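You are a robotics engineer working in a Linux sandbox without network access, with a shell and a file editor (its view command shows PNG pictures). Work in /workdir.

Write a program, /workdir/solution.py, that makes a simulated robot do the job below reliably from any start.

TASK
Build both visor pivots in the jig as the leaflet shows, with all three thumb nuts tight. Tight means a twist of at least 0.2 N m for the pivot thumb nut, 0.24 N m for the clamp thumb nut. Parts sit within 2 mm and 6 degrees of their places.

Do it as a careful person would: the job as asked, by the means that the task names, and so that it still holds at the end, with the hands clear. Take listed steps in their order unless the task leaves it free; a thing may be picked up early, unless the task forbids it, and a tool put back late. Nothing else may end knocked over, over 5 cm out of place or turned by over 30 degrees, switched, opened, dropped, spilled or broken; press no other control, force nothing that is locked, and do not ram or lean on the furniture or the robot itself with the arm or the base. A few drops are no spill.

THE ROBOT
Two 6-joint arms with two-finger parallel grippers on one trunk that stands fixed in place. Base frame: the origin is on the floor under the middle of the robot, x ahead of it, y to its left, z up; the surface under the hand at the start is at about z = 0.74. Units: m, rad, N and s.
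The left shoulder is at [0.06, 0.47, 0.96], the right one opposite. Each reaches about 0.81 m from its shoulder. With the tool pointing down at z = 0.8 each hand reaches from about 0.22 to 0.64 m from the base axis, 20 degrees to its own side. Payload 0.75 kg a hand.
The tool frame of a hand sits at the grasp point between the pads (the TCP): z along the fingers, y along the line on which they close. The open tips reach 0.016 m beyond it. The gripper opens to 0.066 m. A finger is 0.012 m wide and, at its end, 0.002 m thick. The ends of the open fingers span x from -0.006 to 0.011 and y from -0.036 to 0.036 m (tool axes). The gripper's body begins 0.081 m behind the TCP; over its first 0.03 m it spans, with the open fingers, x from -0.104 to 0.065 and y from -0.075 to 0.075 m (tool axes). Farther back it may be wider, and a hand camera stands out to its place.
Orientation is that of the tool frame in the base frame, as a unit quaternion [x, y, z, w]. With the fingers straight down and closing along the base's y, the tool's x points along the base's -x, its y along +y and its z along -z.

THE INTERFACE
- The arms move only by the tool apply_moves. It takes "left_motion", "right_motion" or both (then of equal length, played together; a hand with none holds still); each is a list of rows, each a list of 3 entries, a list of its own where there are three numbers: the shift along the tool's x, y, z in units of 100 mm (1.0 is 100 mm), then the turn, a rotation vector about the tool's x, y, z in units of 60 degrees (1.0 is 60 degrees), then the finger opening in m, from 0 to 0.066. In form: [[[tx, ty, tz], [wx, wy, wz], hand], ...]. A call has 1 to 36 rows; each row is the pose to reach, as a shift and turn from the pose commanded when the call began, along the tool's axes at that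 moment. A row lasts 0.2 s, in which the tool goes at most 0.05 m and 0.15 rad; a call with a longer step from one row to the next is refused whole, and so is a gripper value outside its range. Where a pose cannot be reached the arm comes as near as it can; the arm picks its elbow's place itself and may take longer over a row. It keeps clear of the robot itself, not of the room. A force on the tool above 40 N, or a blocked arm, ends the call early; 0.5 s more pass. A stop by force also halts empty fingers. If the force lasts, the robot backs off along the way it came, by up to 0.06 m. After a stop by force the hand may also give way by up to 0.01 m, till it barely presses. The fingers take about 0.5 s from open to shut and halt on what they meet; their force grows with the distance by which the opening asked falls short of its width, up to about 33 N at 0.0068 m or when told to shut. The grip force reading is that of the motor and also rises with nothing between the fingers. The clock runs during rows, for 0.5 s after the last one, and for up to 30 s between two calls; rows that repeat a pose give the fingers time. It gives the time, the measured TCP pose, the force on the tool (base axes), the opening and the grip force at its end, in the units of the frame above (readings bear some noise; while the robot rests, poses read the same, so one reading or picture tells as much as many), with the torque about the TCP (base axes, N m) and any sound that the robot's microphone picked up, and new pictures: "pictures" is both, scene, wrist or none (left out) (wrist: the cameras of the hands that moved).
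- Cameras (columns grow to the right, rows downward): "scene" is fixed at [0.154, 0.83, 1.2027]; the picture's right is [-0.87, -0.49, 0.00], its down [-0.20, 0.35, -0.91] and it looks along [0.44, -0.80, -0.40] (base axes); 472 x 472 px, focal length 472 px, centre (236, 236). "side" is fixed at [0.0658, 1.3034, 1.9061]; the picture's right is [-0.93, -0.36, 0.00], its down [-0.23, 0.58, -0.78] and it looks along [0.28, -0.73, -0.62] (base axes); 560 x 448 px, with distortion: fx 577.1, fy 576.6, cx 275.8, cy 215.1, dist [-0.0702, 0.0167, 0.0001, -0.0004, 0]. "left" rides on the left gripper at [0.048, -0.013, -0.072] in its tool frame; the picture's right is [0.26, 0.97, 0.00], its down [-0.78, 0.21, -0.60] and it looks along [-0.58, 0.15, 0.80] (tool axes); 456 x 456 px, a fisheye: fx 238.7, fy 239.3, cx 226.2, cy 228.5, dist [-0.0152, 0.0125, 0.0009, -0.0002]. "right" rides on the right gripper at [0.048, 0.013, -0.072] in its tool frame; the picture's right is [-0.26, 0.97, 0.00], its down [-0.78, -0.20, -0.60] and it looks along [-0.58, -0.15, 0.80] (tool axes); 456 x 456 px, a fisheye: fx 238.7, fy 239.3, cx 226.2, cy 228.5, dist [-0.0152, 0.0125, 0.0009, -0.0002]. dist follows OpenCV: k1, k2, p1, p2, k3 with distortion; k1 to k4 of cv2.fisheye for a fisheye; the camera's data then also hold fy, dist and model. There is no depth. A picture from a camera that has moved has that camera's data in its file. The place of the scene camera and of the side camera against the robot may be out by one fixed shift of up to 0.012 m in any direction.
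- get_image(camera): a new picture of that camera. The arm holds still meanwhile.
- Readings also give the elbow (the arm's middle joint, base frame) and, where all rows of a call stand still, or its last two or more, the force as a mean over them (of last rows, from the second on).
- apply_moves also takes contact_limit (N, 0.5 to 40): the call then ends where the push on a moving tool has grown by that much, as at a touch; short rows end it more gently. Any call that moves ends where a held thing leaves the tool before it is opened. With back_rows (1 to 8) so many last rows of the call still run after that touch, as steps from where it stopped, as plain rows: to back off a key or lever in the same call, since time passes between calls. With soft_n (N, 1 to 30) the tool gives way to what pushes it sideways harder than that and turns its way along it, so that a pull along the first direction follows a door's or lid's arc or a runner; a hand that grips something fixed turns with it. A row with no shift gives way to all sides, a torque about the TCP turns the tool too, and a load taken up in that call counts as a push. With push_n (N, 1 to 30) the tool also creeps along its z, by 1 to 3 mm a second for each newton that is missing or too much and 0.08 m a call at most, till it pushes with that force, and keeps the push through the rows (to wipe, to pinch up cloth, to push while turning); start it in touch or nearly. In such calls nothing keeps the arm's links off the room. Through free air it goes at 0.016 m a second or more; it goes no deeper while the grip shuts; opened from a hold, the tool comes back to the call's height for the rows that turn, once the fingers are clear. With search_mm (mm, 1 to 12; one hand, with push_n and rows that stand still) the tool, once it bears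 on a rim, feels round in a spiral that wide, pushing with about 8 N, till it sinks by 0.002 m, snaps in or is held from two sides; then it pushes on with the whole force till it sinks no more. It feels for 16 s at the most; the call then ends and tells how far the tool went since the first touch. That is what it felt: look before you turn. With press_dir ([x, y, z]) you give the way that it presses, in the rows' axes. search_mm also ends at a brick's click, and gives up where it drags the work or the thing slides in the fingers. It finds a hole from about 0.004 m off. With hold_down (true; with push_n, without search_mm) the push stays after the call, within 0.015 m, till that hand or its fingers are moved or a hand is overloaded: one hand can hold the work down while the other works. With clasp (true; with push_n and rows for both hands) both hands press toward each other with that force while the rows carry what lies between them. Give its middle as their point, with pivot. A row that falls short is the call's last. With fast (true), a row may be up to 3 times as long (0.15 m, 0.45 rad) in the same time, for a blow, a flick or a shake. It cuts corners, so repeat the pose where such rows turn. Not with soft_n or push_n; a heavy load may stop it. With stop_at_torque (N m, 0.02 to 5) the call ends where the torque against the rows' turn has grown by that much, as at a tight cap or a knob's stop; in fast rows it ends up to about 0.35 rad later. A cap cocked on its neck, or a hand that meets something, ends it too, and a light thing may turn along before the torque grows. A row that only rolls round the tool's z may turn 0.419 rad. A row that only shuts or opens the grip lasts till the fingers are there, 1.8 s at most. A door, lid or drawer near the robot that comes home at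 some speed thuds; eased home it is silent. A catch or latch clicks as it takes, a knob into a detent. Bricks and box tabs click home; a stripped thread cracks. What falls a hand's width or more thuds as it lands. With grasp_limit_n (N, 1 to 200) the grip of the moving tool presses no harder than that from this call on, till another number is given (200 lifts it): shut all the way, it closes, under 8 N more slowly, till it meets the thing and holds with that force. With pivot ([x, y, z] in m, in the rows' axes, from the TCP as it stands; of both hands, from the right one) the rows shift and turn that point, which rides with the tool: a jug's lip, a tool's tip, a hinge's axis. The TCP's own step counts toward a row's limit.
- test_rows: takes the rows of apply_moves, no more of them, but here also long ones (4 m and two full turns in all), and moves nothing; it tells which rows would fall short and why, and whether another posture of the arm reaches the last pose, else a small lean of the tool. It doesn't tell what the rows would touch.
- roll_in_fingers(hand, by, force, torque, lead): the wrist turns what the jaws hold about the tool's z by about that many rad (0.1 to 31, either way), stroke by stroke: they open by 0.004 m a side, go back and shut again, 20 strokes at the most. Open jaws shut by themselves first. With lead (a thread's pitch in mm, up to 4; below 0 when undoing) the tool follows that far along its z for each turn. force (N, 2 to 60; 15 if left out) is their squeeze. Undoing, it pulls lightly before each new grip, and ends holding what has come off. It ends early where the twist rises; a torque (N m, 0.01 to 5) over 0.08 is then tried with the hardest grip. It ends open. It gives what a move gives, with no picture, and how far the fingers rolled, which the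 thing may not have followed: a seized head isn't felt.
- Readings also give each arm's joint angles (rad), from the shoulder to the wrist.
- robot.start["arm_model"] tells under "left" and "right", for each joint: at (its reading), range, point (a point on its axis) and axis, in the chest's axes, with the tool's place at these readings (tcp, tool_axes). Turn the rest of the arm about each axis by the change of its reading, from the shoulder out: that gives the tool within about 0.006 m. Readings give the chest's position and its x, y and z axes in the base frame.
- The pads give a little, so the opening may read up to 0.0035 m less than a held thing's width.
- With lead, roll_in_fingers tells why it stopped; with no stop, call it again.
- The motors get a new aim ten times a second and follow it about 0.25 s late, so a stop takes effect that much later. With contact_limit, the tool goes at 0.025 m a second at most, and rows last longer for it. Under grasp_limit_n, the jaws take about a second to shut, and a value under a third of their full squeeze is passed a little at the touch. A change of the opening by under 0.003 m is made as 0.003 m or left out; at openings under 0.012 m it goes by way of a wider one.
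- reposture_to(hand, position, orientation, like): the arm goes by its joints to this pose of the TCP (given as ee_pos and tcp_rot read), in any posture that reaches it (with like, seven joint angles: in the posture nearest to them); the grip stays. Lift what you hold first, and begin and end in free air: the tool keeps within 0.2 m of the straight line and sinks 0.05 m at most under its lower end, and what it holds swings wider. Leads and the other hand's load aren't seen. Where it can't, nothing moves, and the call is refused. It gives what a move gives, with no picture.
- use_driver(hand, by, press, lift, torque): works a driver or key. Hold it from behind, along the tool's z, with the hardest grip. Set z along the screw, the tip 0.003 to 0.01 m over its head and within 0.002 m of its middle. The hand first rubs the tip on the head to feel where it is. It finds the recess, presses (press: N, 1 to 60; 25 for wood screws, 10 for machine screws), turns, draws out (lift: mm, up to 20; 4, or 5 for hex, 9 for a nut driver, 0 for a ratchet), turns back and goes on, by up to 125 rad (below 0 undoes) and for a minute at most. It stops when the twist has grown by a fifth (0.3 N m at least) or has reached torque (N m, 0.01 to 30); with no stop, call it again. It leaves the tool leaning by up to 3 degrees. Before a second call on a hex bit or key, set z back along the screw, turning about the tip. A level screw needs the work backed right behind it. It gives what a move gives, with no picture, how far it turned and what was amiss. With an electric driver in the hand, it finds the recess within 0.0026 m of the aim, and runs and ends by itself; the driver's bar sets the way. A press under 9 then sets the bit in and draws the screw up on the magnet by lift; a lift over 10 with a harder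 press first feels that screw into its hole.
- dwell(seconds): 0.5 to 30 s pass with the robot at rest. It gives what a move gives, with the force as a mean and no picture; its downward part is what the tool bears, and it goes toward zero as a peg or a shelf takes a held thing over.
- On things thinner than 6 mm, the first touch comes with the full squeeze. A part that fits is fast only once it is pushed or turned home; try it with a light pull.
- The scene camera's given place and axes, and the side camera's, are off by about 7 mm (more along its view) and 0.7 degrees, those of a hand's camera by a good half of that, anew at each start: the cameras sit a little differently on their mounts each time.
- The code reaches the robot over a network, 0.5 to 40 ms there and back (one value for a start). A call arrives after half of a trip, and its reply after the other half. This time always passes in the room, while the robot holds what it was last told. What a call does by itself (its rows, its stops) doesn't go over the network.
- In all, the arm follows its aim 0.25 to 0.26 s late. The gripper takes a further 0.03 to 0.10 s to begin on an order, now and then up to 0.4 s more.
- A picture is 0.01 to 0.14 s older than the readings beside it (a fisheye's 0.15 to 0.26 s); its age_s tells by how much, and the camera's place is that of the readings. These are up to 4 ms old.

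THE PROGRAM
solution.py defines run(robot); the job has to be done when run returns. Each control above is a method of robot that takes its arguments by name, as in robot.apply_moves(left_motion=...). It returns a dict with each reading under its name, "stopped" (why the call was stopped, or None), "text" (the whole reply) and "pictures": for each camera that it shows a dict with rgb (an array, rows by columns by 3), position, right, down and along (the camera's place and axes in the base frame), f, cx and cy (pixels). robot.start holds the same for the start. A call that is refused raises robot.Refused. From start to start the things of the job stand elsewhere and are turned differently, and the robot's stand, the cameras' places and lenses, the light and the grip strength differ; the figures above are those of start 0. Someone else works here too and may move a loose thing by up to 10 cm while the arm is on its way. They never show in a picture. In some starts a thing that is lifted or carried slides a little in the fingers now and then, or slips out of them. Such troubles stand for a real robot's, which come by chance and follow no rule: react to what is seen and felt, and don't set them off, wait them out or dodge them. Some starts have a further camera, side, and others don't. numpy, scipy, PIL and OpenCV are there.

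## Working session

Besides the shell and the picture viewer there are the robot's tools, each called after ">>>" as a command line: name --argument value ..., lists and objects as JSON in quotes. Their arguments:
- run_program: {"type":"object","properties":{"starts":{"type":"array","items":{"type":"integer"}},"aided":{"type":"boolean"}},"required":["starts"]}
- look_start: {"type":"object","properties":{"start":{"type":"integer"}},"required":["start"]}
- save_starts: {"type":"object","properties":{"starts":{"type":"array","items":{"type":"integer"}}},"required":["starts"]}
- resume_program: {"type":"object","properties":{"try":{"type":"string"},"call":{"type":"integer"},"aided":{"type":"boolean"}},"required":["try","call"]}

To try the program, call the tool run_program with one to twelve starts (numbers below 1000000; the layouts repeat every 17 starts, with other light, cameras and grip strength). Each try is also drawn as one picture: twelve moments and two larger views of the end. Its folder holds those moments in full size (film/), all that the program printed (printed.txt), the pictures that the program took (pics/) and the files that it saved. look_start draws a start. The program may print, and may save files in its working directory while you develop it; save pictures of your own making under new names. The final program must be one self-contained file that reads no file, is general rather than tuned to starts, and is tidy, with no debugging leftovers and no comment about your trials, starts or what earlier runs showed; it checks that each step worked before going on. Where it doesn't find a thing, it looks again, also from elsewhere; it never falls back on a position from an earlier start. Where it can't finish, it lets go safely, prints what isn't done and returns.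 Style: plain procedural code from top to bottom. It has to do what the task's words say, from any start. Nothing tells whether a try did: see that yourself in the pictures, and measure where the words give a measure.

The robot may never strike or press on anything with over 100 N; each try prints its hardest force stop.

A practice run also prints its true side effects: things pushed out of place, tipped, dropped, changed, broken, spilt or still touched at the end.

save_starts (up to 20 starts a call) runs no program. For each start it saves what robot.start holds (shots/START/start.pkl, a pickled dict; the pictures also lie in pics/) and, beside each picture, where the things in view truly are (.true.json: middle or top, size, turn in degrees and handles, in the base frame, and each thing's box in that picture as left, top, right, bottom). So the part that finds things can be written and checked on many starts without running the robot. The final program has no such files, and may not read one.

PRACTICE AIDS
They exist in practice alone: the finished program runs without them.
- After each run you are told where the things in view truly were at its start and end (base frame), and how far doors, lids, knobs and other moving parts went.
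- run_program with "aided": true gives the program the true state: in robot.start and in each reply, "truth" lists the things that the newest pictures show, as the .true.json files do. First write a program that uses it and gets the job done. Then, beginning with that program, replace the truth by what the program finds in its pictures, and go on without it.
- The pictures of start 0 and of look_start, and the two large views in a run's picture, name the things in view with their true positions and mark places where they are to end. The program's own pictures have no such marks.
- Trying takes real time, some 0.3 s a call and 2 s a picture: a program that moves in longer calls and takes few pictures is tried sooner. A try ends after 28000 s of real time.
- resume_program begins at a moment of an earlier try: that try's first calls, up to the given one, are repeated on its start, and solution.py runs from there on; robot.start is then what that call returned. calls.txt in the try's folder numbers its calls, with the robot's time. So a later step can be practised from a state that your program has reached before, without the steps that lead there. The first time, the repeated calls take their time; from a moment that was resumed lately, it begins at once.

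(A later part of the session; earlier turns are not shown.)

>>> run_program --starts '[104,108,110,112,114,115,117,118,119,120,123,126]' --aided false

```text
start 104: the program ran to its end; ended at 1704 s after 904 calls; force stops 0; side effects: none; picture: runs/034_start104/film.png
truly, at the start (base frame, m): pivot jig middle [0.481, 0.202, 0.761], turned -156.0 degrees; back plate middle [0.333, 0.404, 0.766], turned 9.0 degrees; ratchet wheel middle [0.544, 0.578, 0.752], turned 143.0 degrees; pawl middle [0.406, 0.515, 0.752], turned 139.0 degrees; buffer middle [0.588, 0.392, 0.744], turned -140.0 degrees; release catch middle [0.318, 0.542, 0.756], turned -55.0 degrees; pivot cover middle [0.455, 0.434, 0.752], turned -68.0 degrees; back plate middle [0.337, -0.093, 0.766], turned -87.0 degrees; ratchet wheel middle [0.307, -0.198, 0.744], turned 93.0 degrees; pawl middle [0.379, -0.19, 0.752], turned 25.0 degrees; buffer middle [0.478, -0.269, 0.752], turned 78.0 degrees; release catch middle [0.353, -0.254, 0.756], turned -32.0 degrees; pivot cover middle [0.53, -0.1, 0.752], turned -91.0 degrees; pivot thumb nut middle [0.572, 0.489, 0.751], turned 117.0 degrees; pivot thumb nut middle [0.531, -0.19, 0.753], turned -89.0 degrees; clamp thumb nut middle [0.439, -0.025, 0.754], turned -8.0 degrees
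truly, at the end (base frame, m): pivot jig middle [0.48, 0.203, 0.761], turned -156.0 degrees; back plate middle [0.536, 0.229, 0.778], turned 24.0 degrees; ratchet wheel middle [0.529, 0.226, 0.772], turned -16.0 degrees; pawl middle [0.407, 0.153, 0.772], turned -157.0 degrees; buffer middle [0.557, 0.241, 0.772], turned 171.0 degrees; release catch middle [0.379, 0.176, 0.775], turned -156.0 degrees; pivot cover middle [0.414, 0.174, 0.781], turned -155.0 degrees; back plate middle [0.423, 0.178, 0.778], turned -156.0 degrees; ratchet wheel middle [0.431, 0.182, 0.772], turned -168.0 degrees; pawl middle [0.553, 0.254, 0.772], turned 22.0 degrees; release catch middle [0.581, 0.232, 0.775], turned 24.0 degrees; pivot cover middle [0.545, 0.233, 0.781], turned 24.0 degrees; pivot thumb nut middle [0.529, 0.226, 0.79], turned 80.0 degrees; pivot thumb nut middle [0.431, 0.181, 0.79], turned 72.0 degrees; clamp thumb nut middle [0.48, 0.203, 0.775], turned -8.0 degrees; grey parts board middle [0.441, 0.455, 0.744], turned -90.0 degrees
Both pivots are built and all three nuts are tight.

start 108: the program ran to its end; ended at 1861 s after 1033 calls; force stops 1, the hardest at 40 N; side effects: none; picture: runs/034_start108/film.png
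truly, at the start (base frame, m): pivot jig middle [0.46, 0.05, 0.761], turned -90.0 degrees; back plate middle [0.418, 0.337, 0.766], turned 176.0 degrees; ratchet wheel middle [0.522, 0.462, 0.752], turned 76.0 degrees; pawl middle [0.311, 0.24, 0.749], turned -1.0 degrees; buffer middle [0.397, 0.45, 0.752], turned 11.0 degrees; release catch middle [0.567, 0.378, 0.755], turned -20.0 degrees; pivot cover middle [0.546, 0.255, 0.752], turned 76.0 degrees; back plate middle [0.365, -0.205, 0.766], turned -88.0 degrees; ratchet wheel middle [0.445, -0.18, 0.752], turned -90.0 degrees; pawl middle [0.446, -0.257, 0.752], turned -94.0 degrees; buffer middle [0.37, -0.116, 0.744], turned -137.0 degrees; release catch middle [0.391, -0.298, 0.756], turned -49.0 degrees; pivot cover middle [0.514, -0.173, 0.752], turned 79.0 degrees; pivot thumb nut middle [0.422, 0.216, 0.75], turned -42.0 degrees; pivot thumb nut middle [0.52, -0.295, 0.753], turned -90.0 degrees; clamp thumb nut middle [0.459, -0.322, 0.756], turned -33.0 degrees
truly, at the end (base frame, m): pivot jig middle [0.412, 0.031, 0.761], turned -91.0 degrees; back plate middle [0.413, 0.094, 0.778], turned 89.0 degrees; ratchet wheel middle [0.413, 0.086, 0.772], turned -15.0 degrees; pawl middle [0.397, 0.12, 0.772], turned 86.0 degrees; buffer middle [0.411, 0.118, 0.772], turned 15.0 degrees; release catch middle [0.43, 0.135, 0.775], turned 89.0 degrees; pivot cover middle [0.413, 0.104, 0.781], turned 88.0 degrees; back plate middle [0.411, -0.031, 0.778], turned -92.0 degrees; ratchet wheel middle [0.411, -0.023, 0.772], turned -32.0 degrees; pawl middle [0.426, -0.057, 0.772], turned -94.0 degrees; buffer middle [0.412, -0.054, 0.772], turned 164.0 degrees; release catch middle [0.394, -0.072, 0.775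], turned -91.0 degrees; pivot cover middle [0.41, -0.041, 0.781], turned -91.0 degrees; pivot thumb nut middle [0.413, 0.086, 0.79], turned -105.0 degrees; pivot thumb nut middle [0.411, -0.023, 0.79], turned -88.0 degrees; clamp thumb nut middle [0.412, 0.031, 0.775], turned 122.0 degrees
Both pivots are built and all three nuts are tight.

start 110: the program ran to its end; ended at 1807 s after 962 calls; force stops 0; side effects: none; picture: runs/034_start110/film.png
truly, at the start (base frame, m): pivot jig middle [0.51, 0.0, 0.761], turned -90.0 degrees; back plate middle [0.382, 0.187, 0.766], turned 170.0 degrees; ratchet wheel middle [0.577, 0.286, 0.752], turned -143.0 degrees; pawl middle [0.35, 0.343, 0.748], turned -68.0 degrees; buffer middle [0.637, 0.355, 0.744], turned -24.0 degrees; release catch middle [0.532, 0.383, 0.756], turned 87.0 degrees; pivot cover middle [0.625, 0.183, 0.75], turned 98.0 degrees; back plate middle [0.396, -0.219, 0.766], turned 83.0 degrees; ratchet wheel middle [0.497, -0.218, 0.752], turned -121.0 degrees; pawl middle [0.554, -0.29, 0.752], turned -21.0 degrees; buffer middle [0.454, -0.419, 0.752], turned 163.0 degrees; release catch middle [0.418, -0.361, 0.756], turned 49.0 degrees; pivot cover middle [0.577, -0.213, 0.752], turned 94.0 degrees; pivot thumb nut middle [0.472, 0.383, 0.753], turned 3.0 degrees; pivot thumb nut middle [0.551, -0.348, 0.753], turned -90.0 degrees; clamp thumb nut middle [0.622, -0.366, 0.748], turned -55.0 degrees
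truly, at the end (base frame, m): pivot jig middle [0.404, -0.028, 0.761], turned -92.0 degrees; back plate middle [0.406, 0.034, 0.778], turned 88.0 degrees; ratchet wheel middle [0.406, 0.026, 0.772], turned 140.0 degrees; pawl middle [0.39, 0.06, 0.772], turned 86.0 degrees; buffer middle [0.405, 0.058, 0.772], turned 1.0 degrees; release catch middle [0.423, 0.075, 0.775], turned 89.0 degrees; pivot cover middle [0.406, 0.044, 0.781], turned 88.0 degrees; back plate middle [0.403, -0.09, 0.778], turned -92.0 degrees; ratchet wheel middle [0.403, -0.083, 0.772], turned -63.0 degrees; pawl middle [0.418, -0.117, 0.772], turned -93.0 degrees; buffer middle [0.404, -0.114, 0.772], turned 164.0 degrees; release catch middle [0.385, -0.132, 0.775], turned -92.0 degrees; pivot cover middle [0.402, -0.101, 0.781], turned -92.0 degrees; pivot thumb nut middle [0.406, 0.026, 0.79], turned -64.0 degrees; pivot thumb nut middle [0.403, -0.082, 0.79], turned -75.0 degrees; clamp thumb nut middle [0.404, -0.028, 0.775], turned 178.0 degrees
Both pivots are built and all three nuts are tight.

start 112: the program ran to its end; ended at 2567 s after 1311 calls; force stops 0; side effects: none; picture: runs/034_start112/film.png
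truly, at the start (base frame, m): pivot jig middle [0.42, 0.074, 0.761], turned 176.0 degrees; back plate middle [0.342, 0.511, 0.766], turned -54.0 degrees; ratchet wheel middle [0.589, 0.46, 0.744], turned 20.0 degrees; pawl middle [0.334, 0.324, 0.746], turned 167.0 degrees; buffer middle [0.358, 0.37, 0.752], turned 128.0 degrees; release catch middle [0.457, 0.582, 0.756], turned -132.0 degrees; pivot cover middle [0.479, 0.328, 0.75], turned -145.0 degrees; back plate middle [0.386, -0.082, 0.766], turned 84.0 degrees; ratchet wheel middle [0.449, -0.077, 0.752], turned -91.0 degrees; pawl middle [0.376, -0.195, 0.752], turned 101.0 degrees; buffer middle [0.543, -0.272, 0.752], turned 2.0 degrees; release catch middle [0.309, -0.293, 0.752], turned 47.0 degrees; pivot cover middle [0.557, -0.191, 0.752], turned -159.0 degrees; pivot thumb nut middle [0.57, 0.562, 0.745], turned -154.0 degrees; pivot thumb nut middle [0.312, -0.19, 0.751], turned 168.0 degrees; clamp thumb nut middle [0.557, -0.025, 0.753], turned -101.0 degrees
truly, at the end (base frame, m): pivot jig middle [0.392, 0.129, 0.761], turned 170.0 degrees; back plate middle [0.331, 0.139, 0.778], turned 170.0 degrees; ratchet wheel middle [0.339, 0.138, 0.772], turned 10.0 degrees; pawl middle [0.481, 0.13, 0.772], turned -11.0 degrees; buffer middle [0.307, 0.141, 0.772], turned 54.0 degrees; release catch middle [0.491, 0.096, 0.775], turned -9.0 degrees; pivot cover middle [0.463, 0.117, 0.781], turned -10.0 degrees; back plate middle [0.453, 0.119, 0.778], turned -10.0 degrees; ratchet wheel middle [0.445, 0.12, 0.772], turned 125.0 degrees; pawl middle [0.302, 0.127, 0.772], turned 169.0 degrees; buffer middle [0.477, 0.116, 0.772], turned -22.0 degrees; release catch middle [0.292, 0.162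, 0.775], turned 170.0 degrees; pivot cover middle [0.321, 0.142, 0.781], turned 170.0 degrees; pivot thumb nut middle [0.339, 0.138, 0.79], turned 124.0 degrees; pivot thumb nut middle [0.445, 0.12, 0.79], turned -55.0 degrees; clamp thumb nut middle [0.392, 0.129, 0.775], turned 17.0 degrees
Mishap: the cover has tipped in the fingers
Mishap: the cover is not where it seemed to be
Mishap: the cover slipped out of the fingers
Both pivots are built and all three nuts are tight.

start 114: the program ran to its end; ended at 1978 s after 1068 calls; force stops 0; side effects: none; picture: runs/034_start114/film.png
truly, at the start (base frame, m): pivot jig middle [0.428, -0.132, 0.761], turned 175.0 degrees; back plate middle [0.349, 0.137, 0.766], turned 175.0 degrees; ratchet wheel middle [0.296, 0.205, 0.744], turned 10.0 degrees; pawl middle [0.547, 0.388, 0.744], turned 151.0 degrees; buffer middle [0.29, 0.252, 0.744], turned -89.0 degrees; release catch middle [0.46, 0.265, 0.756], turned 85.0 degrees; pivot cover middle [0.511, 0.298, 0.752], turned -91.0 degrees; back plate middle [0.318, -0.301, 0.766], turned 139.0 degrees; ratchet wheel middle [0.42, -0.289, 0.752], turned -92.0 degrees; pawl middle [0.313, -0.391, 0.752], turned 5.0 degrees; buffer middle [0.319, -0.216, 0.744], turned -165.0 degrees; release catch middle [0.415, -0.44, 0.756], turned -5.0 degrees; pivot cover middle [0.537, -0.319, 0.752], turned -94.0 degrees; pivot thumb nut middle [0.411, 0.316, 0.753], turned 37.0 degrees; pivot thumb nut middle [0.419, -0.378, 0.753], turned -46.0 degrees; clamp thumb nut middle [0.32, -0.464, 0.756], turned 38.0 degrees
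truly, at the end (base frame, m): pivot jig middle [0.427, -0.133, 0.761], turned 175.0 degrees; back plate middle [0.489, -0.138, 0.778], turned -5.0 degrees; ratchet wheel middle [0.482, -0.138, 0.772], turned 168.0 degrees; pawl middle [0.338, -0.142, 0.772], turned 173.0 degrees; release catch middle [0.325, -0.108, 0.775], turned 175.0 degrees; pivot cover middle [0.355, -0.127, 0.781], turned 175.0 degrees; back plate middle [0.365, -0.127, 0.778], turned 175.0 degrees; ratchet wheel middle [0.373, -0.128, 0.772], turned -128.0 degrees; pawl middle [0.516, -0.124, 0.772], turned -8.0 degrees; buffer middle [0.341, -0.127, 0.772], turned -123.0 degrees; release catch middle [0.529, -0.158, 0.775], turned -5.0 degrees; pivot cover middle [0.499, -0.14, 0.781], turned -5.0 degrees; pivot thumb nut middle [0.481, -0.138, 0.79], turned -6.0 degrees; pivot thumb nut middle [0.373, -0.128, 0.79], turned -50.0 degrees; clamp thumb nut middle [0.427, -0.133, 0.775], turned -41.0 degrees; cream parts board middle [0.413, -0.364, 0.744], turned -92.0 degrees
Mishap: the buffer does not go onto its pin
Both pivots are built and all three nuts are tight.

start 115: the program ran to its end; ended at 1761 s after 909 calls; force stops 0; side effects: none; picture: runs/034_start115/film.png
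truly, at the start (base frame, m): pivot jig middle [0.425, 0.089, 0.761], turned 158.0 degrees; back plate middle [0.288, 0.293, 0.766], turned -107.0 degrees; ratchet wheel middle [0.277, 0.52, 0.752], turned -173.0 degrees; pawl middle [0.289, 0.448, 0.752], turned -177.0 degrees; buffer middle [0.517, 0.266, 0.744], turned 40.0 degrees; release catch middle [0.387, 0.434, 0.756], turned -9.0 degrees; pivot cover middle [0.524, 0.441, 0.751], turned -160.0 degrees; back plate middle [0.314, -0.169, 0.766], turned -94.0 degrees; ratchet wheel middle [0.396, -0.152, 0.752], turned -96.0 degrees; pawl middle [0.508, -0.151, 0.752], turned -156.0 degrees; buffer middle [0.319, -0.332, 0.752], turned 73.0 degrees; release catch middle [0.255, -0.342, 0.754], turned 83.0 degrees; pivot cover middle [0.466, -0.249, 0.752], turned 60.0 degrees; pivot thumb nut middle [0.307, 0.394, 0.753], turned -178.0 degrees; pivot thumb nut middle [0.289, -0.247, 0.753], turned -94.0 degrees; clamp thumb nut middle [0.386, -0.345, 0.756], turned 51.0 degrees
truly, at the end (base frame, m): pivot jig middle [0.388, 0.132, 0.761], turned 157.0 degrees; back plate middle [0.332, 0.157, 0.778], turned 157.0 degrees; ratchet wheel middle [0.339, 0.154, 0.772], turned 149.0 degrees; pawl middle [0.475, 0.113, 0.772], turned -25.0 degrees; release catch middle [0.477, 0.077, 0.775], turned -23.0 degrees; pivot cover middle [0.454, 0.104, 0.781], turned -23.0 degrees; back plate middle [0.445, 0.108, 0.778], turned -23.0 degrees; ratchet wheel middle [0.438, 0.111, 0.772], turned -150.0 degrees; pawl middle [0.301, 0.151, 0.772], turned 154.0 degrees; buffer middle [0.468, 0.101, 0.772], turned 20.0 degrees; release catch middle [0.299, 0.188, 0.775], turned 157.0 degrees; pivot cover middle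 [0.323, 0.16, 0.781], turned 157.0 degrees; pivot thumb nut middle [0.339, 0.153, 0.79], turned 121.0 degrees; pivot thumb nut middle [0.438, 0.111, 0.79], turned -114.0 degrees; clamp thumb nut middle [0.388, 0.132, 0.775], turned 14.0 degrees; grey parts board middle [0.39, 0.405, 0.744], turned -90.0 degrees
Mishap: the pawl is not where it seemed to be
Both pivots are built and all three nuts are tight.

start 117: the program ran to its end; ended at 3274 s after 1752 calls; force stops 0; side effects: none; picture: runs/034_start117/film.png
truly, at the start (base frame, m): pivot jig middle [0.484, 0.027, 0.761], turned 5.0 degrees; back plate middle [0.432, 0.376, 0.766], turned -46.0 degrees; ratchet wheel middle [0.58, 0.421, 0.744], turned 58.0 degrees; pawl middle [0.392, 0.283, 0.752], turned -136.0 degrees; buffer middle [0.428, 0.216, 0.744], turned 70.0 degrees; release catch middle [0.311, 0.483, 0.756], turned 135.0 degrees; pivot cover middle [0.505, 0.244, 0.75], turned -167.0 degrees; back plate middle [0.327, -0.204, 0.766], turned -102.0 degrees; ratchet wheel middle [0.449, -0.176, 0.752], turned -105.0 degrees; pawl middle [0.395, -0.272, 0.752], turned -18.0 degrees; buffer middle [0.33, -0.386, 0.744], turned 28.0 degrees; release catch middle [0.409, -0.397, 0.748], turned 78.0 degrees; pivot cover middle [0.534, -0.192, 0.752], turned -12.0 degrees; pivot thumb nut middle [0.368, 0.463, 0.753], turned -173.0 degrees; pivot thumb nut middle [0.523, -0.298, 0.753], turned 41.0 degrees; clamp thumb nut middle [0.508, -0.375, 0.756], turned -15.0 degrees
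truly, at the end (base frame, m): pivot jig middle [0.393, 0.129, 0.761], turned 0.0 degrees; back plate middle [0.455, 0.128, 0.778], turned 0.0 degrees; ratchet wheel middle [0.447, 0.128, 0.772], turned 57.0 degrees; pawl middle [0.305, 0.113, 0.772], turned 178.0 degrees; buffer middle [0.479, 0.13, 0.772], turned 10.0 degrees; release catch middle [0.289, 0.145, 0.775], turned 180.0 degrees; pivot cover middle [0.321, 0.13, 0.781], turned -180.0 degrees; back plate middle [0.331, 0.129, 0.778], turned -180.0 degrees; ratchet wheel middle [0.339, 0.13, 0.772], turned -45.0 degrees; pawl middle [0.481, 0.144, 0.772], turned -4.0 degrees; release catch middle [0.496, 0.112, 0.775], turned 0.0 degrees; pivot cover middle [0.465, 0.128, 0.781], turned -1.0 degrees; pivot thumb nut middle [0.447, 0.128, 0.791], turned 114.0 degrees; pivot thumb nut middle [0.339, 0.129, 0.79], turned 76.0 degrees; clamp thumb nut middle [0.393, 0.129, 0.775], turned 156.0 degrees; grey parts board middle [0.395, 0.37, 0.744], turned -89.0 degrees
Mishap: the cover is not where it seemed to be
Both pivots are built and all three nuts are tight.

start 118: the program ran to its end; ended at 3506 s after 1901 calls; force stops 0; side effects: none; picture: runs/034_start118/film.png
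truly, at the start (base frame, m): pivot jig middle [0.46, 0.05, 0.761], turned -90.0 degrees; back plate middle [0.34, 0.279, 0.766], turned -103.0 degrees; ratchet wheel middle [0.485, 0.471, 0.752], turned 36.0 degrees; pawl middle [0.42, 0.28, 0.752], turned -65.0 degrees; buffer middle [0.432, 0.216, 0.744], turned 36.0 degrees; release catch middle [0.343, 0.465, 0.756], turned -102.0 degrees; pivot cover middle [0.542, 0.315, 0.752], turned 60.0 degrees; back plate middle [0.333, -0.176, 0.766], turned 122.0 degrees; ratchet wheel middle [0.445, -0.18, 0.752], turned -90.0 degrees; pawl middle [0.365, -0.27, 0.752], turned -89.0 degrees; buffer middle [0.477, -0.387, 0.744], turned 29.0 degrees; release catch middle [0.367, -0.33, 0.756], turned 0.0 degrees; pivot cover middle [0.571, -0.3, 0.751], turned -79.0 degrees; pivot thumb nut middle [0.462, 0.374, 0.753], turned 96.0 degrees; pivot thumb nut middle [0.401, -0.284, 0.753], turned 177.0 degrees; clamp thumb nut middle [0.32, -0.387, 0.752], turned -19.0 degrees
truly, at the end (base frame, m): pivot jig middle [0.401, 0.035, 0.761], turned -89.0 degrees; back plate middle [0.4, 0.097, 0.778], turned 91.0 degrees; ratchet wheel middle [0.4, 0.089, 0.772], turned -52.0 degrees; pawl middle [0.383, 0.123, 0.772], turned 89.0 degrees; buffer middle [0.398, 0.121, 0.772], turned 90.0 degrees; release catch middle [0.415, 0.139, 0.775], turned 91.0 degrees; pivot cover middle [0.4, 0.107, 0.781], turned 91.0 degrees; back plate middle [0.403, -0.027, 0.778], turned -89.0 degrees; ratchet wheel middle [0.403, -0.019, 0.772], turned -14.0 degrees; pawl middle [0.419, -0.052, 0.772], turned -91.0 degrees; buffer middle [0.405, -0.051, 0.772], turned -60.0 degrees; release catch middle [0.387, -0.069, 0.775], turned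 -89.0 degrees; pivot cover middle [0.402, -0.037, 0.781], turned -89.0 degrees; pivot thumb nut middle [0.4, 0.089, 0.79], turned 51.0 degrees; pivot thumb nut middle [0.403, -0.019, 0.79], turned 165.0 degrees; clamp thumb nut middle [0.401, 0.035, 0.775], turned -1.0 degrees
Mishap: the plate slipped out of the fingers
Mishap: the plate slipped out of the fingers
Both pivots are built and all three nuts are tight.

start 119: the program ran to its end; ended at 1785 s after 760 calls; force stops 0; side effects: none; picture: runs/034_start119/film.png
truly, at the start (base frame, m): pivot jig middle [0.505, -0.012, 0.761], turned -24.0 degrees; back plate middle [0.421, 0.226, 0.766], turned 151.0 degrees; ratchet wheel middle [0.538, 0.171, 0.749], turned 94.0 degrees; pawl middle [0.606, 0.204, 0.752], turned -171.0 degrees; buffer middle [0.353, 0.33, 0.744], turned -162.0 degrees; release catch middle [0.475, 0.405, 0.756], turned -106.0 degrees; pivot cover middle [0.591, 0.415, 0.752], turned 154.0 degrees; back plate middle [0.415, -0.255, 0.766], turned -88.0 degrees; ratchet wheel middle [0.508, -0.212, 0.752], turned 160.0 degrees; pawl middle [0.623, -0.327, 0.75], turned -1.0 degrees; buffer middle [0.428, -0.169, 0.744], turned 65.0 degrees; release catch middle [0.342, -0.415, 0.748], turned 85.0 degrees; pivot cover middle [0.601, -0.22, 0.752], turned -154.0 degrees; pivot thumb nut middle [0.574, 0.302, 0.753], turned 87.0 degrees; pivot thumb nut middle [0.541, -0.316, 0.753], turned 155.0 degrees; clamp thumb nut middle [0.453, -0.396, 0.756], turned -89.0 degrees
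truly, at the end (base frame, m): pivot jig middle [0.408, -0.037, 0.761], turned -69.0 degrees; back plate middle [0.385, 0.021, 0.778], turned 111.0 degrees; ratchet wheel middle [0.539, 0.169, 0.749], turned 91.0 degrees; pawl middle [0.36, 0.039, 0.772], turned 109.0 degrees; buffer middle [0.374, 0.043, 0.772], turned -110.0 degrees; release catch middle [0.477, 0.404, 0.756], turned -105.0 degrees; pivot cover middle [0.593, 0.414, 0.752], turned 154.0 degrees; back plate middle [0.43, -0.095, 0.778], turned -69.0 degrees; ratchet wheel middle [0.508, -0.212, 0.752], turned 160.0 degrees; pawl middle [0.455, -0.113, 0.772], turned -71.0 degrees; buffer middle [0.428, -0.175, 0.744], turned 67.0 degrees; release catch middle [0.342, -0.415, 0.748], turned 85.0 degrees; pivot cover middle [0.601, -0.22, 0.752], turned -154.0 degrees; pivot thumb nut middle [0.576, 0.301, 0.753], turned 87.0 degrees; pivot thumb nut middle [0.541, -0.316, 0.753], turned 155.0 degrees; clamp thumb nut middle [0.408, -0.037, 0.775], turned 135.0 degrees
Mishap: the plate slipped out of the fingers
Mishap: the plate is not where it seemed to be
Mishap: there is no way to take the buffer
Mishap: there is no way to take the buffer
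Mishap: there is no way to take the buffer
Mishap: there is no way to take the buffer
Mishap: there is no way to take the buffer
Mishap: there is no way to take the buffer
Not done: buffer 2, catch 2, catch 1, wheel 1, wheel 2, cover 2, cover 1, nut 1, nut 2, the last check of the clamp nut

start 120: the program ran to its end; ended at 2336 s after 1254 calls; force stops 0; side effects: none; picture: runs/034_start120/film.png
truly, at the start (base frame, m): pivot jig middle [0.476, -0.048, 0.761], turned 134.0 degrees; back plate middle [0.371, 0.209, 0.766], turned 89.0 degrees; ratchet wheel middle [0.295, 0.154, 0.744], turned 95.0 degrees; pawl middle [0.455, 0.374, 0.752], turned -73.0 degrees; buffer middle [0.293, 0.338, 0.744], turned 39.0 degrees; release catch middle [0.496, 0.191, 0.756], turned 96.0 degrees; pivot cover middle [0.586, 0.359, 0.75], turned -83.0 degrees; back plate middle [0.354, -0.375, 0.766], turned 42.0 degrees; ratchet wheel middle [0.325, -0.274, 0.752], turned -3.0 degrees; pawl middle [0.441, -0.355, 0.752], turned -95.0 degrees; buffer middle [0.552, -0.422, 0.752], turned -33.0 degrees; release catch middle [0.304, -0.215, 0.748], turned -103.0 degrees; pivot cover middle [0.515, -0.304, 0.752], turned -93.0 degrees; pivot thumb nut middle [0.583, 0.125, 0.745], turned 44.0 degrees; pivot thumb nut middle [0.374, -0.289, 0.753], turned -162.0 degrees; clamp thumb nut middle [0.471, -0.426, 0.756], turned 46.0 degrees
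truly, at the end (base frame, m): pivot jig middle [0.439, -0.086, 0.761], turned 129.0 degrees; back plate middle [0.477, -0.134, 0.778], turned -51.0 degrees; ratchet wheel middle [0.472, -0.128, 0.772], turned 165.0 degrees; pawl middle [0.371, -0.028, 0.772], turned 128.0 degrees; release catch middle [0.386, 0.005, 0.775], turned 129.0 degrees; pivot cover middle [0.394, -0.03, 0.781], turned 129.0 degrees; back plate middle [0.4, -0.037, 0.778], turned 129.0 degrees; ratchet wheel middle [0.405, -0.044, 0.772], turned 84.0 degrees; pawl middle [0.506, -0.144, 0.772], turned -53.0 degrees; buffer middle [0.383, -0.021, 0.772], turned 6.0 degrees; release catch middle [0.491, -0.177, 0.775], turned -51.0 degrees; pivot cover middle [0.484, -0.142, 0.781], turned -51.0 degrees; pivot thumb nut middle [0.472, -0.128, 0.79], turned 9.0 degrees; pivot thumb nut middle [0.405, -0.044, 0.79], turned 179.0 degrees; clamp thumb nut middle [0.439, -0.086, 0.775], turned -87.0 degrees; cream parts board middle [0.435, -0.353, 0.744], turned -91.0 degrees
Both pivots are built and all three nuts are tight.

start 123: the program ran to its end; ended at 2653 s after 1418 calls; force stops 5, the hardest at 40 N; side effects: none; picture: runs/034_start123/film.png
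truly, at the start (base frame, m): pivot jig middle [0.507, 0.035, 0.761], turned -13.0 degrees; back plate middle [0.425, 0.263, 0.766], turned 90.0 degrees; ratchet wheel middle [0.505, 0.213, 0.752], turned 88.0 degrees; pawl middle [0.607, 0.313, 0.752], turned 130.0 degrees; buffer middle [0.417, 0.4, 0.752], turned 76.0 degrees; release catch middle [0.367, 0.364, 0.753], turned -126.0 degrees; pivot cover middle [0.616, 0.176, 0.751], turned 69.0 degrees; back plate middle [0.36, -0.275, 0.766], turned 113.0 degrees; ratchet wheel middle [0.499, -0.31, 0.752], turned 157.0 degrees; pawl middle [0.433, -0.212, 0.752], turned -5.0 degrees; buffer middle [0.408, -0.436, 0.744], turned 69.0 degrees; release catch middle [0.474, -0.411, 0.756], turned 175.0 degrees; pivot cover middle [0.565, -0.23, 0.752], turned -85.0 degrees; pivot thumb nut middle [0.543, 0.381, 0.753], turned -74.0 degrees; pivot thumb nut middle [0.446, -0.31, 0.753], turned -172.0 degrees; clamp thumb nut middle [0.55, -0.39, 0.756], turned -87.0 degrees
truly, at the end (base frame, m): pivot jig middle [0.359, -0.054, 0.761], turned -76.0 degrees; back plate middle [0.344, 0.006, 0.778], turned 103.0 degrees; ratchet wheel middle [0.346, -0.002, 0.772], turned 41.0 degrees; pawl middle [0.323, 0.028, 0.772], turned 102.0 degrees; buffer middle [0.337, 0.029, 0.772], turned 110.0 degrees; release catch middle [0.351, 0.05, 0.775], turned 103.0 degrees; pivot cover middle [0.343, 0.016, 0.781], turned 103.0 degrees; back plate middle [0.374, -0.115, 0.778], turned -77.0 degrees; ratchet wheel middle [0.372, -0.107, 0.772], turned -115.0 degrees; pawl middle [0.396, -0.136, 0.772], turned -79.0 degrees; buffer middle [0.381, -0.137, 0.772], turned 160.0 degrees; release catch middle [0.368, -0.159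, 0.775], turned -76.0 degrees; pivot cover middle [0.376, -0.125, 0.781], turned -76.0 degrees; pivot thumb nut middle [0.346, -0.002, 0.79], turned -170.0 degrees; pivot thumb nut middle [0.372, -0.107, 0.79], turned -142.0 degrees; clamp thumb nut middle [0.359, -0.054, 0.775], turned -164.0 degrees
Mishap: the jig does not come within reach
Both pivots are built and all three nuts are tight.

start 126: the program ran to its end; ended at 2573 s after 1422 calls; force stops 1, the hardest at 40 N; side effects: none; picture: runs/034_start126/film.png
truly, at the start (base frame, m): pivot jig middle [0.464, 0.109, 0.761], turned 149.0 degrees; back plate middle [0.439, 0.474, 0.766], turned -121.0 degrees; ratchet wheel middle [0.565, 0.457, 0.752], turned -79.0 degrees; pawl middle [0.293, 0.242, 0.744], turned 122.0 degrees; buffer middle [0.346, 0.482, 0.752], turned -116.0 degrees; release catch middle [0.585, 0.341, 0.754], turned 6.0 degrees; pivot cover middle [0.557, 0.288, 0.752], turned 178.0 degrees; back plate middle [0.316, -0.227, 0.766], turned -89.0 degrees; ratchet wheel middle [0.381, -0.251, 0.752], turned -1.0 degrees; pawl middle [0.392, -0.298, 0.752], turned 147.0 degrees; buffer middle [0.306, -0.342, 0.744], turned 126.0 degrees; release catch middle [0.434, -0.358, 0.756], turned 103.0 degrees; pivot cover middle [0.542, -0.213, 0.752], turned 145.0 degrees; pivot thumb nut middle [0.399, 0.387, 0.753], turned 78.0 degrees; pivot thumb nut middle [0.463, -0.178, 0.753], turned 92.0 degrees; clamp thumb nut middle [0.588, -0.335, 0.751], turned 34.0 degrees
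truly, at the end (base frame, m): pivot jig middle [0.324, -0.01, 0.761], turned 109.0 degrees; back plate middle [0.304, 0.048, 0.778], turned 108.0 degrees; ratchet wheel middle [0.307, 0.04, 0.772], turned -150.0 degrees; pawl middle [0.281, 0.068, 0.772], turned 106.0 degrees; buffer middle [0.295, 0.071, 0.772], turned -97.0 degrees; release catch middle [0.306, 0.093, 0.775], turned 109.0 degrees; pivot cover middle [0.301, 0.058, 0.781], turned 108.0 degrees; back plate middle [0.344, -0.069, 0.778], turned -72.0 degrees; ratchet wheel middle [0.341, -0.062, 0.772], turned 80.0 degrees; pawl middle [0.367, -0.089, 0.772], turned -73.0 degrees; release catch middle [0.342, -0.114, 0.775], turned -71.0 degrees; pivot cover middle [0.346, -0.079, 0.781], turned -72.0 degrees; pivot thumb nut middle [0.306, 0.041, 0.79], turned 5.0 degrees; pivot thumb nut middle [0.341, -0.062, 0.79], turned 116.0 degrees; clamp thumb nut middle [0.324, -0.01, 0.775], turned -37.0 degrees; grey parts board middle [0.45, 0.368, 0.744], turned -92.0 degrees
Mishap: the plate slipped out of the fingers
Both pivots are built and all three nuts are tight.
```

```bash
cd /workdir; python w/dbg.py 034_start119 30 200 'poise|found|next|again|arrive|sunk|peck|hover|home|placed|twist|stroke|calib|left|right|mount' | cut -c1-150 | head -70; echo ...; python w/dbg.py 034_start119 590 660 'poise|found|next|again|arrive|sunk|peck' | cut -c1-150 | head -30
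```

```text
38 96s ===== ('plate', 0)
38 plan 572.9903 inf [510.3 -7.5 740 156.2 0] front 290.0
41 115s pull right [510 -7.8 771.6] [-58.6 -60.2 0] 0.32 {w .78}
46 124s pulled [-54.1 -58.4 11.2] 8.8
52 jig at [462.5 -67.5 740 165.1 0]
52 plan 455.2268 inf [458.4 -67.7 737.9 166 0.4] front 290.0 {w[3.9 1.2 -2.1 | -5 3 15] .72}
54 push right 1 -0.8999999999999999 [340.2 -105.9 762 76 0.2] [409.9 58.7 762.4 21.9 16.2] {w[0.5 -1.4 2.5 | 3 -3 1] .72}
58 pushed [5.4 -14.6 -20.6] [-9.2 -12.9 2.4]
63 jig at [500 -2.5 740 126.5 0]
63 plan 280.45853 inf [493.7 -2.6 739.7 126.9 0.6] front 290.0 {w[3.7 5.1 -0.3 | -5 9 7] .74}
65 175s pull left [494.1 -2.3 771.7] [-20 13.3 0] 0.32 {w .82}
69 180s pulled [-17.3 12 4] 11.0
74 jig at [475 17.5 740 126.8 0]
74 plan 272.63196 inf [476.9 7.6 739.6 127.5 0.5] front 290.0 {w[-9 4.4 -0.4 | -6 6 12] .79}
75 194s pull left [476.1 10.2 770.6] [-19.9 13.5 0] 0.2 {w[2.3 -0.7 0.1 | 13 -2 -11] .88}
79 200s pulled [-17.7 12.6 2.2] 9.5
84 jig at [460 27.5 740 126.9 0]
84 plan 170.3377 inf [458.4 20.5 740 127.7 0.7] front 290.0 {w[-4.7 5.5 0 | -9 7 14] .81}
87 220s pull right [459.8 20.4 771.8] [-45.4 -55.9 0] 0.28 {w[-0.8 -1.1 0.4 | 6 -9 1] .75}
93 230s pulled [-44.1 -53.4 3.8] 10.6
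99 jig at [417.5 -32.5 740 112.7 0]
99 plan 0.0 0.0 [413.7 -34 737.5 111.7 0.2] front 290.0 {w[0.1 4.1 -2.5 | 0 -3 -18] .69}
102 259s examine plate [431 226.8 748 151.9 0] [746.8 0.6] True 0.73
105 take left plate [-0.6 -0.4 0.1 -0.3 0.2 -1.9] 0.83
114 > apply_moves ['stopped in row 6 (left hand): the held thing left the tool; the commanded pose is now the meas {i .82} {i .85} {w[1.4 -0.2 4.1 | -
114 278s MISHAP the plate slipped out of the fingers
138 jig at [415 -32.5 740 111.7 0]
138 board left [505 307.5 740 3 0] [507.3 307.3 740 1.7 0] {w[-1.1 1.9 -2.1 | -0 -6 -2] .67}
138 board right [497.5 -300 740 0 0] [499.6 -301.4 740 0.4 0]
138 325s ===== ('plate', 0)
138 plan 0.0 0.0 [413.7 -34.3 737.9 111.6 0.3] front 295.0
143 352s examine plate [396 13.1 765.5 110.7 8.6] [765.5 8.6] False 0.76 {w[1.6 -0.4 2.8 | -2 10 2] .72}
143 352s lay aside left plate grip [9.5 0 18.8 180 0] to [486 90.7 759.8 -75 0]
147 take left plate [0.4 -0.2 -0.1 0.2 0.4 -0.6] 0.78
158 387s examine plate [486.9 82.5 740 104.5 0] [740 0.4] True 0.82 {i .82}
161 take left plate [1.2 -0.2 1.4 -0.6 8.1 -1] 0.85
176 414s ===== ('plate', 1) {i .82} {i .87} {w .82} {i .85} {w .83} {w[1.8 0.4 -0.5 | -3 -0 1] .71}
179 423s examine plate [440.4 -260 755 -89.7 12.7] [764.6 12.7] False 0.2
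181 431s examine plate [402.7 -248.2 754.5 92.7 13.8] [751.5 13.8] False 0.17
181 431s MISHAP the plate is not where it seemed to be
...
590 1207s examine buffer [355.9 334 740 0 0] [739.1 2.3] True 0.84
593 take left buffer [0.7 0 0 0 0 -0] 0.88
600 hover [1.4 1 15.6 -24.3 -26.9 -1571.4] {i[1.1 0 0 | 0 2 -0] .68} {i[0 -0.1 0.1 | 0 -30 -0] .77} {w .76}
608 home [0 0.3 0.4 -7.5 -9 -1571] F [2.6 -3.8 9.5] {i .82} {w .73} {i .73} {w .74}
612 placed buffer [-0.1 0.3 1.1 -7.2 -4.5 0] 0.83 {w .77}
612 1239s ===== ('buffer', 1)
614 placed pawl [-0.2 0.1 1 2.7 -2.2 -17.9] 0.72 {w[-1.1 -1.3 -3.1 | 6 -5 1] .68}
617 1254s examine buffer [435 -172.1 740 0 0] [739.9 2.7] True 0.75
617 1254s MISHAP there is no way to take the buffer
641 jig at [415 -35 740 111.7 0]
641 board left [507.5 305 740 3 0] [507.3 307.3 740 1.7 0] {w[2.8 1.8 -1.4 | -3 -10 1] .7}
641 board right [500 -300 740 0 0] [499.6 -301.4 740 0.4 0]
641 1330s ===== ('buffer', 1)
642 placed buffer [0.1 -0.1 -1.1 1.7 2 0] 0.0 {w .71}
643 placed pawl [0.3 0 1.3 7 5.8 -15.7] 0.85 {w .74}
645 1350s examine buffer [434.8 -170.9 740 0 0] [739.8 10.4] True 0.74
645 1350s MISHAP there is no way to take the buffer
```

```bash
cd /workdir && python w/dbg.py 034_start123 30 330 'poise|found|next|again|arrive|sunk|peck|hover|home|placed|twist|stroke|calib|left|right|mount|board' | cut -c1-140 | head -75; echo; python w/dbg.py 034_start126 30 200 'poise|found|next|again|arrive|sunk|peck|hover|home|placed|twist|stroke|calib|left|right|mount|board' | cut -c1-140 | head -45; for r in runs/034_*; do echo $r $(grep -o "WATCH [^ ]*" $r/dbg.txt | cut -c7-); done
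```

```text
38 95s ===== ('plate', 0)
38 plan 515.10754 inf [519.4 36.3 740 167.1 0] front 300.0
41 117s pull right [518.9 35.5 772.2] [-72.6 -80 0] 0.52 {w .83}
44 > apply_moves ['stopped in row 17 (right hand): the held thing left the tool; the commanded pose is now the me
46 125s pulled [-44.9 -48.7 4.4] 0.0
52 jig at [492.5 0 740 176.2 0]
52 plan 496.66998 inf [488.1 -1.3 740.1 177.8 0.4] front 300.0 {w[4.4 1.6 0.1 | -2 -7 29] .86}
53 143s pull right [487.1 -1.8 771.4] [-64.7 -70.9 0] 0.28 {w .81}
56 > apply_moves ['stopped in row 6 (right hand): the force on the tool passed its limit at 40 N (the readings ar
58 > apply_moves ['stopped in row 18 (right hand): the held thing left the tool; the commanded pose is now the me
60 155s pulled [-56.8 -62.7 3.8] 0.0
66 jig at [452.5 -50 740 177.9 0]
66 plan 455.5445 inf [445.9 -50.3 738 179.3 0.1] front 300.0 {w[6.5 0.5 -2 | -0 2 25] .73}
67 172s pull right [445.4 -50.2 768.6] [-24.4 -26.5 0] 0.0 {w .81}
70 > apply_moves ['stopped in row 5 (right hand): the force on the tool passed its limit at 40 N (the readings ar
73 180s pulled [-20.3 -25.5 1.3] 7.2
79 jig at [432.5 -75 740 179 0]
79 plan 470.09833 inf [427.7 -75.5 737.7 179.4 0.3] front 300.0 {w[4.8 0.6 -2.3 | -3 -4 7] .76}
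81 204s pull left [426.5 -77.4 773.7] [-8.3 22.5 0] 0.4 {w[1.2 1.9 4 | 5 4 1] .69}
85 209s pulled [-1.6 22.3 2.3] 12.1
90 jig at [427.5 -55 740 -171.5 0]
90 plan 472.98163 inf [426 -56.9 740.2 -172.5 0.7] front 300.0 {w[1.8 1.7 0.2 | -1 11 -17] .7}
93 push right 1 -0.8999999999999999 [329.9 -131.9 761.2 97.3 0.1] [335.1 46.8 761.6 43.2 2.4] {w[-0.1 -4.9 -0.5 | -1 -10 -3] .79}
97 pushed [15.4 -8.4 -9.8] [-13.5 -29.2 4]
103 jig at [447.5 30 740 144.8 0]
103 plan 303.3092 inf [444.1 29.4 740.3 143.3 0.5] front 300.0 {w[2.4 2.5 0.3 | -9 1 -26] .82}
104 256s pull right [443.5 29.5 770.5] [-9.7 -22 0] 0.24 {w .81}
108 262s pulled [-12 -18.2 0.6] 9.700000000000001
115 jig at [437.5 10 740 149.2 0]
115 plan 325.48 inf [432.3 11.8 740.8 148.7 0.1] front 300.0 {w[5.3 1.1 0.8 | 0 2 -9] .82}
116 282s pull right [431.2 12.4 770.8] [-7.3 -16.5 0] 0.16 {w[1.3 0.1 -0.8 | 1 -0 1] .78}
120 287s pulled [-8.2 -15.2 0.6] 8.8
127 jig at [430 -2.5 740 148.8 0]
127 plan 230.84995 inf [424.6 -3.4 740.9 148.6 0.2] front 300.0 {w[4.1 3.6 0.9 | 3 -1 -2] .81}
129 push right -1 -0.8999999999999999 [551.1 4.1 761.8 58.8 32.1] [438.7 -137.2 761.8 4.7 0] {w[0.7 1.1 -0.9 | -4 1 4] .75}
133 pushed [-0.9 9.7 4.7] [9.6 8 -3.6]
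139 jig at [425 -10 740 145.3 0]
139 plan 237.14778 inf [418.7 -10.6 737.8 144.4 0.4] front 300.0 {w[4.8 4.1 -2.2 | 6 -2 -15] .82}
141 push right -1 -0.8999999999999999 [546.7 -13.4 761.8 54.3 26.3] [423.5 -145.5 761.8 0.2 0] {w[-0.6 0.7 2.2 | -6 1 -2] .82}
145 pushed [-9.6 3.1 -13.3] [11.8 7.6 8]
151 jig at [407.5 -32.5 740 128.8 0]
151 plan 285.42325 inf [401.1 -33.1 738.2 129.6 0.6] front 300.0 {w[3.6 5.3 -1.8 | 3 -11 14] .78}
152 365s pull right [401.3 -32.7 769.9] [14.1 11.1 0] 0.0 {w[0.2 -0.5 1.6 | -8 12 2] .82}
155 > apply_moves ['stopped in row 6 (right hand): the force on the tool passed its limit at 40 N (the readings ar
157 > apply_moves ['stopped in row 5 (right hand): the force on the tool passed its limit at 40 N (the readings ar
159 > apply_moves ['stopped in row 6 (right hand): the force on the tool passed its limit at 40 N (the readings ar
162 378s pulled [16.2 12.8 15.4] 7.2
168 jig at [422.5 -20 740 129.7 0]
168 394s MISHAP the jig does not come within reach {w[2.9 3.7 0.5 | -1 1 3] .76}
190 jig at [417.5 -20 740 129.8 0]
190 440s ===== ('plate', 0) {w .79}
190 plan 172.82195 inf [417.1 -19.4 740 130.2 0.1] front 300.0
192 push right -1 -0.6 [540.2 -53 761.4 40.1 17.2] [444.6 -136.4 761.4 4 0.1] {w .78}
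198 pushed [-14.5 4.5 -11.4] [23 12.7 1.1]
204 jig at [377.5 -47.5 740 104.7 0]
204 plan 32.66214 32.66214 [375.4 -47.8 740.3 103.8 0.1] front 300.0 {w[0.3 2.1 0.3 | -1 -1 -16] .83}
208 492s examine plate [433.5 257.3 748 89.9 0] [747 0.4] True 0.71 {w .79}
211 take left plate [0.4 -0.6 1.4 0.2 -1.1 -3.1] 0.75
230 528s ===== ('plate', 1) {i .7} {i .78} {w[-1.9 -0.4 1.8 | 8 4 -3] .77} {i .78} {w .76} {w[1.3 0 -0.4 | -7 1 -2] .72}
233 537s examine plate [378.8 -282.2 748.3 113.3 12.1] [748.6 12.1] False 0.74
233 537s lay aside right plate grip [17.5 0 18.8 0 0] to [485.9 -252.3 767.8 15 0]
236 take right plate [0.2 -0.8 1.1 -11.6 -2 -0.4] 0.78
247 567s examine plate [467.8 -256.3 748 14.9 0] [748.4 0.2] True 0.77 {i[0.6 0.7 -1.2 | -0 6 -3] .76}
250 take right plate [0.6 0.8 0.1 -0.3 -0.9 -3.3] 0.76
277 616s ===== ('clamp', 0) {i .8} {i .79} {w[0.5 -0.8 -1.7 | 13 3 -5] .78} {i .77} {w .78} {i .78} {w .8} {i .78} {w .81} {w .78}
279 624s examine clamp [559.1 -390.6 748 0 0] [746.2 5.4] True 0.75
282 take right clamp [1.9 0 0 0 -0.1 -0] 0.72
296 nudge 1.1 [0 -3.5 -3] {i .72} {i .72} {w[0.1 1.1 0 | -11 -2 -1] .68} {i .73} {w .73} {i .73} {w .73}

42 107s ===== ('plate', 0)
42 plan 545.15875 inf [460.1 111.9 740 149.4 0] front 235.0
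45 130s pull left [460.4 112.6 769.6] [-15.9 8.5 0] 0.0 {w .85}
49 135s pulled [-14.1 7.5 0.8] 7.4
54 jig at [450 122.5 740 149.4 0]
54 plan 553.8744 inf [446.3 118.7 738.3 149.6 0.2] front 235.0 {w[1.3 5.1 -1.7 | 0 3 3] .73}
55 148s pull left [446.3 120 770.1] [-15.8 8.6 0] 0.0 {w[0.8 -0.8 1.8 | 10 -9 -5] .85}
59 153s pulled [-13.7 7.6 0.8] 7.4
64 jig at [435 130 740 149.3 0]
64 plan 465.30872 inf [432.8 126.6 738.7 149.6 0.5] front 235.0 {w[0.1 4 -1.3 | -6 6 5] .76}
65 167s pull left [432.3 127.7 770.2] [17.7 -16.3 0] 0.0 {w[1.1 -0.4 1.4 | 16 -10 -5] .8}
69 173s pulled [18.9 -16.7 9.4] 7.1000000000000005
74 jig at [455 112.5 740 149.3 0]
74 plan 455.8144 inf [451.2 109.8 738.8 149.6 0.5] front 235.0 {w[1.9 4.3 -1.2 | -3 9 4] .74}
75 187s pull left [451.5 110.2 770.5] [-31.5 17.4 0] 0.0 {w[0.1 -0.2 1.8 | 12 -16 -1] .83}
79 193s pulled [-28.4 16.1 1.2] 7.4
84 jig at [427.5 127.5 740 149.5 0]
84 plan 343.47177 inf [423.8 125.5 739 149.8 0.4] front 235.0 {w[2.2 3.7 -1 | -0 7 5] .73}
87 214s pull right [423.2 126 772.7] [-50 -81.9 0] 0.6 {w .85}
90 > apply_moves ['stopped in row 19 (right hand): the force on the tool passed its limit at 40 N (the readings a
92 222s pulled [-34.2 -53.5 14.6] 0.0
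99 jig at [400 82.5 740 152.4 0]
99 plan 344.46747 inf [396.6 81.7 739.3 151.3 0.4] front 235.0 {w[2.6 2.3 -0.7 | -4 5 -20] .78}
100 243s pull right [395.7 82.6 770.8] [-25 -41 0] 0.32 {w[1.2 -0.5 -0.1 | 2 -4 1] .8}
104 250s pulled [-20.1 -40.7 2.7] 11.1
111 jig at [380 42.5 740 145.3 0]
111 plan 185.69173 inf [376.3 42.8 740.7 143.8 0.1] front 235.0 {w[3.2 1.8 0.7 | 2 -0 -26] .8}
113 push right -1 -0.6 [504 38.3 762.2 54.1 28.8] [431.5 -65.8 762 18 0.2] {w[-1.1 1.8 -0.7 | -4 2 5] .75}
118 pushed [-7.6 0.8 -14.3] [11.8 12.5 6]
124 jig at [370 27.5 740 133.7 0]
124 plan 175.97162 inf [367 29.2 740.7 135 0.1] front 235.0 {w[3.3 1 0.7 | 2 -2 23] .77}
126 push right -1 -0.6 [492.6 6 761.8 44.9 19.5] [404.5 -85.3 761.8 8.8 0] {w .83}
130 pushed [-13.6 1.5 -11.4] [23 12.2 0.8]
135 jig at [327.5 -2.5 740 109.6 0]
135 plan 6.092167 6.092167 [327.1 -2.2 739.7 109 0.2] front 235.0 {w .79}
138 330s examine plate [437.3 483.9 748 -121.2 0] [745.9 0.2] True 0.74
141 take left plate [-0.2 0.5 -0.1 0 0.4 -2.3] 0.72
154 > apply_moves ['stopped in row 8 (left hand): the held thing left the tool; the commanded pose is now the meas {i[-0.3 0.4 -2 | 2 -7 2] 
154 359s MISHAP the plate slipped out of the fingers
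177 jig at [327.5 -2.5 740 109 0]
177 403s ===== ('plate', 0) {w[0.7 1.6 0.2 | -1 0 0] .76}
177 plan 21.57936 21.57936 [325.8 -2.4 740.2 109 0] front 237.5
182 428s examine plate [305.3 42.5 765 109.6 8.5] [765 8.5] False 0.71 {w .73}
182 428s lay aside left plate grip [9.5 0 18.8 180 0] to [410.5 82.2 759.8 105 0]
185 take left plate [0.3 0.1 0.1 -0.1 0.4 -0.2] 0.75
runs/034_start104 0.18
runs/034_start108 3.18 0.03
runs/034_start110 3.96 0.06
runs/034_start112 3.87 4.09 -0.01
runs/034_start114 2.36 0.12
runs/034_start115 -0.08
runs/034_start117 1.39 1.74 1.64 0.38 0.56 1.26 -0.04
runs/034_start118 3.69 1.80 5.20 5.00 3.07 1.24 2.28 0.01
runs/034_start119 1.87 -0.03
runs/034_start120 1.06 0.88 1.51 -0.02
runs/034_start123 2.43 0.38 5.35 0.30
runs/034_start126 3.23 4.30 3.79 0.02
```

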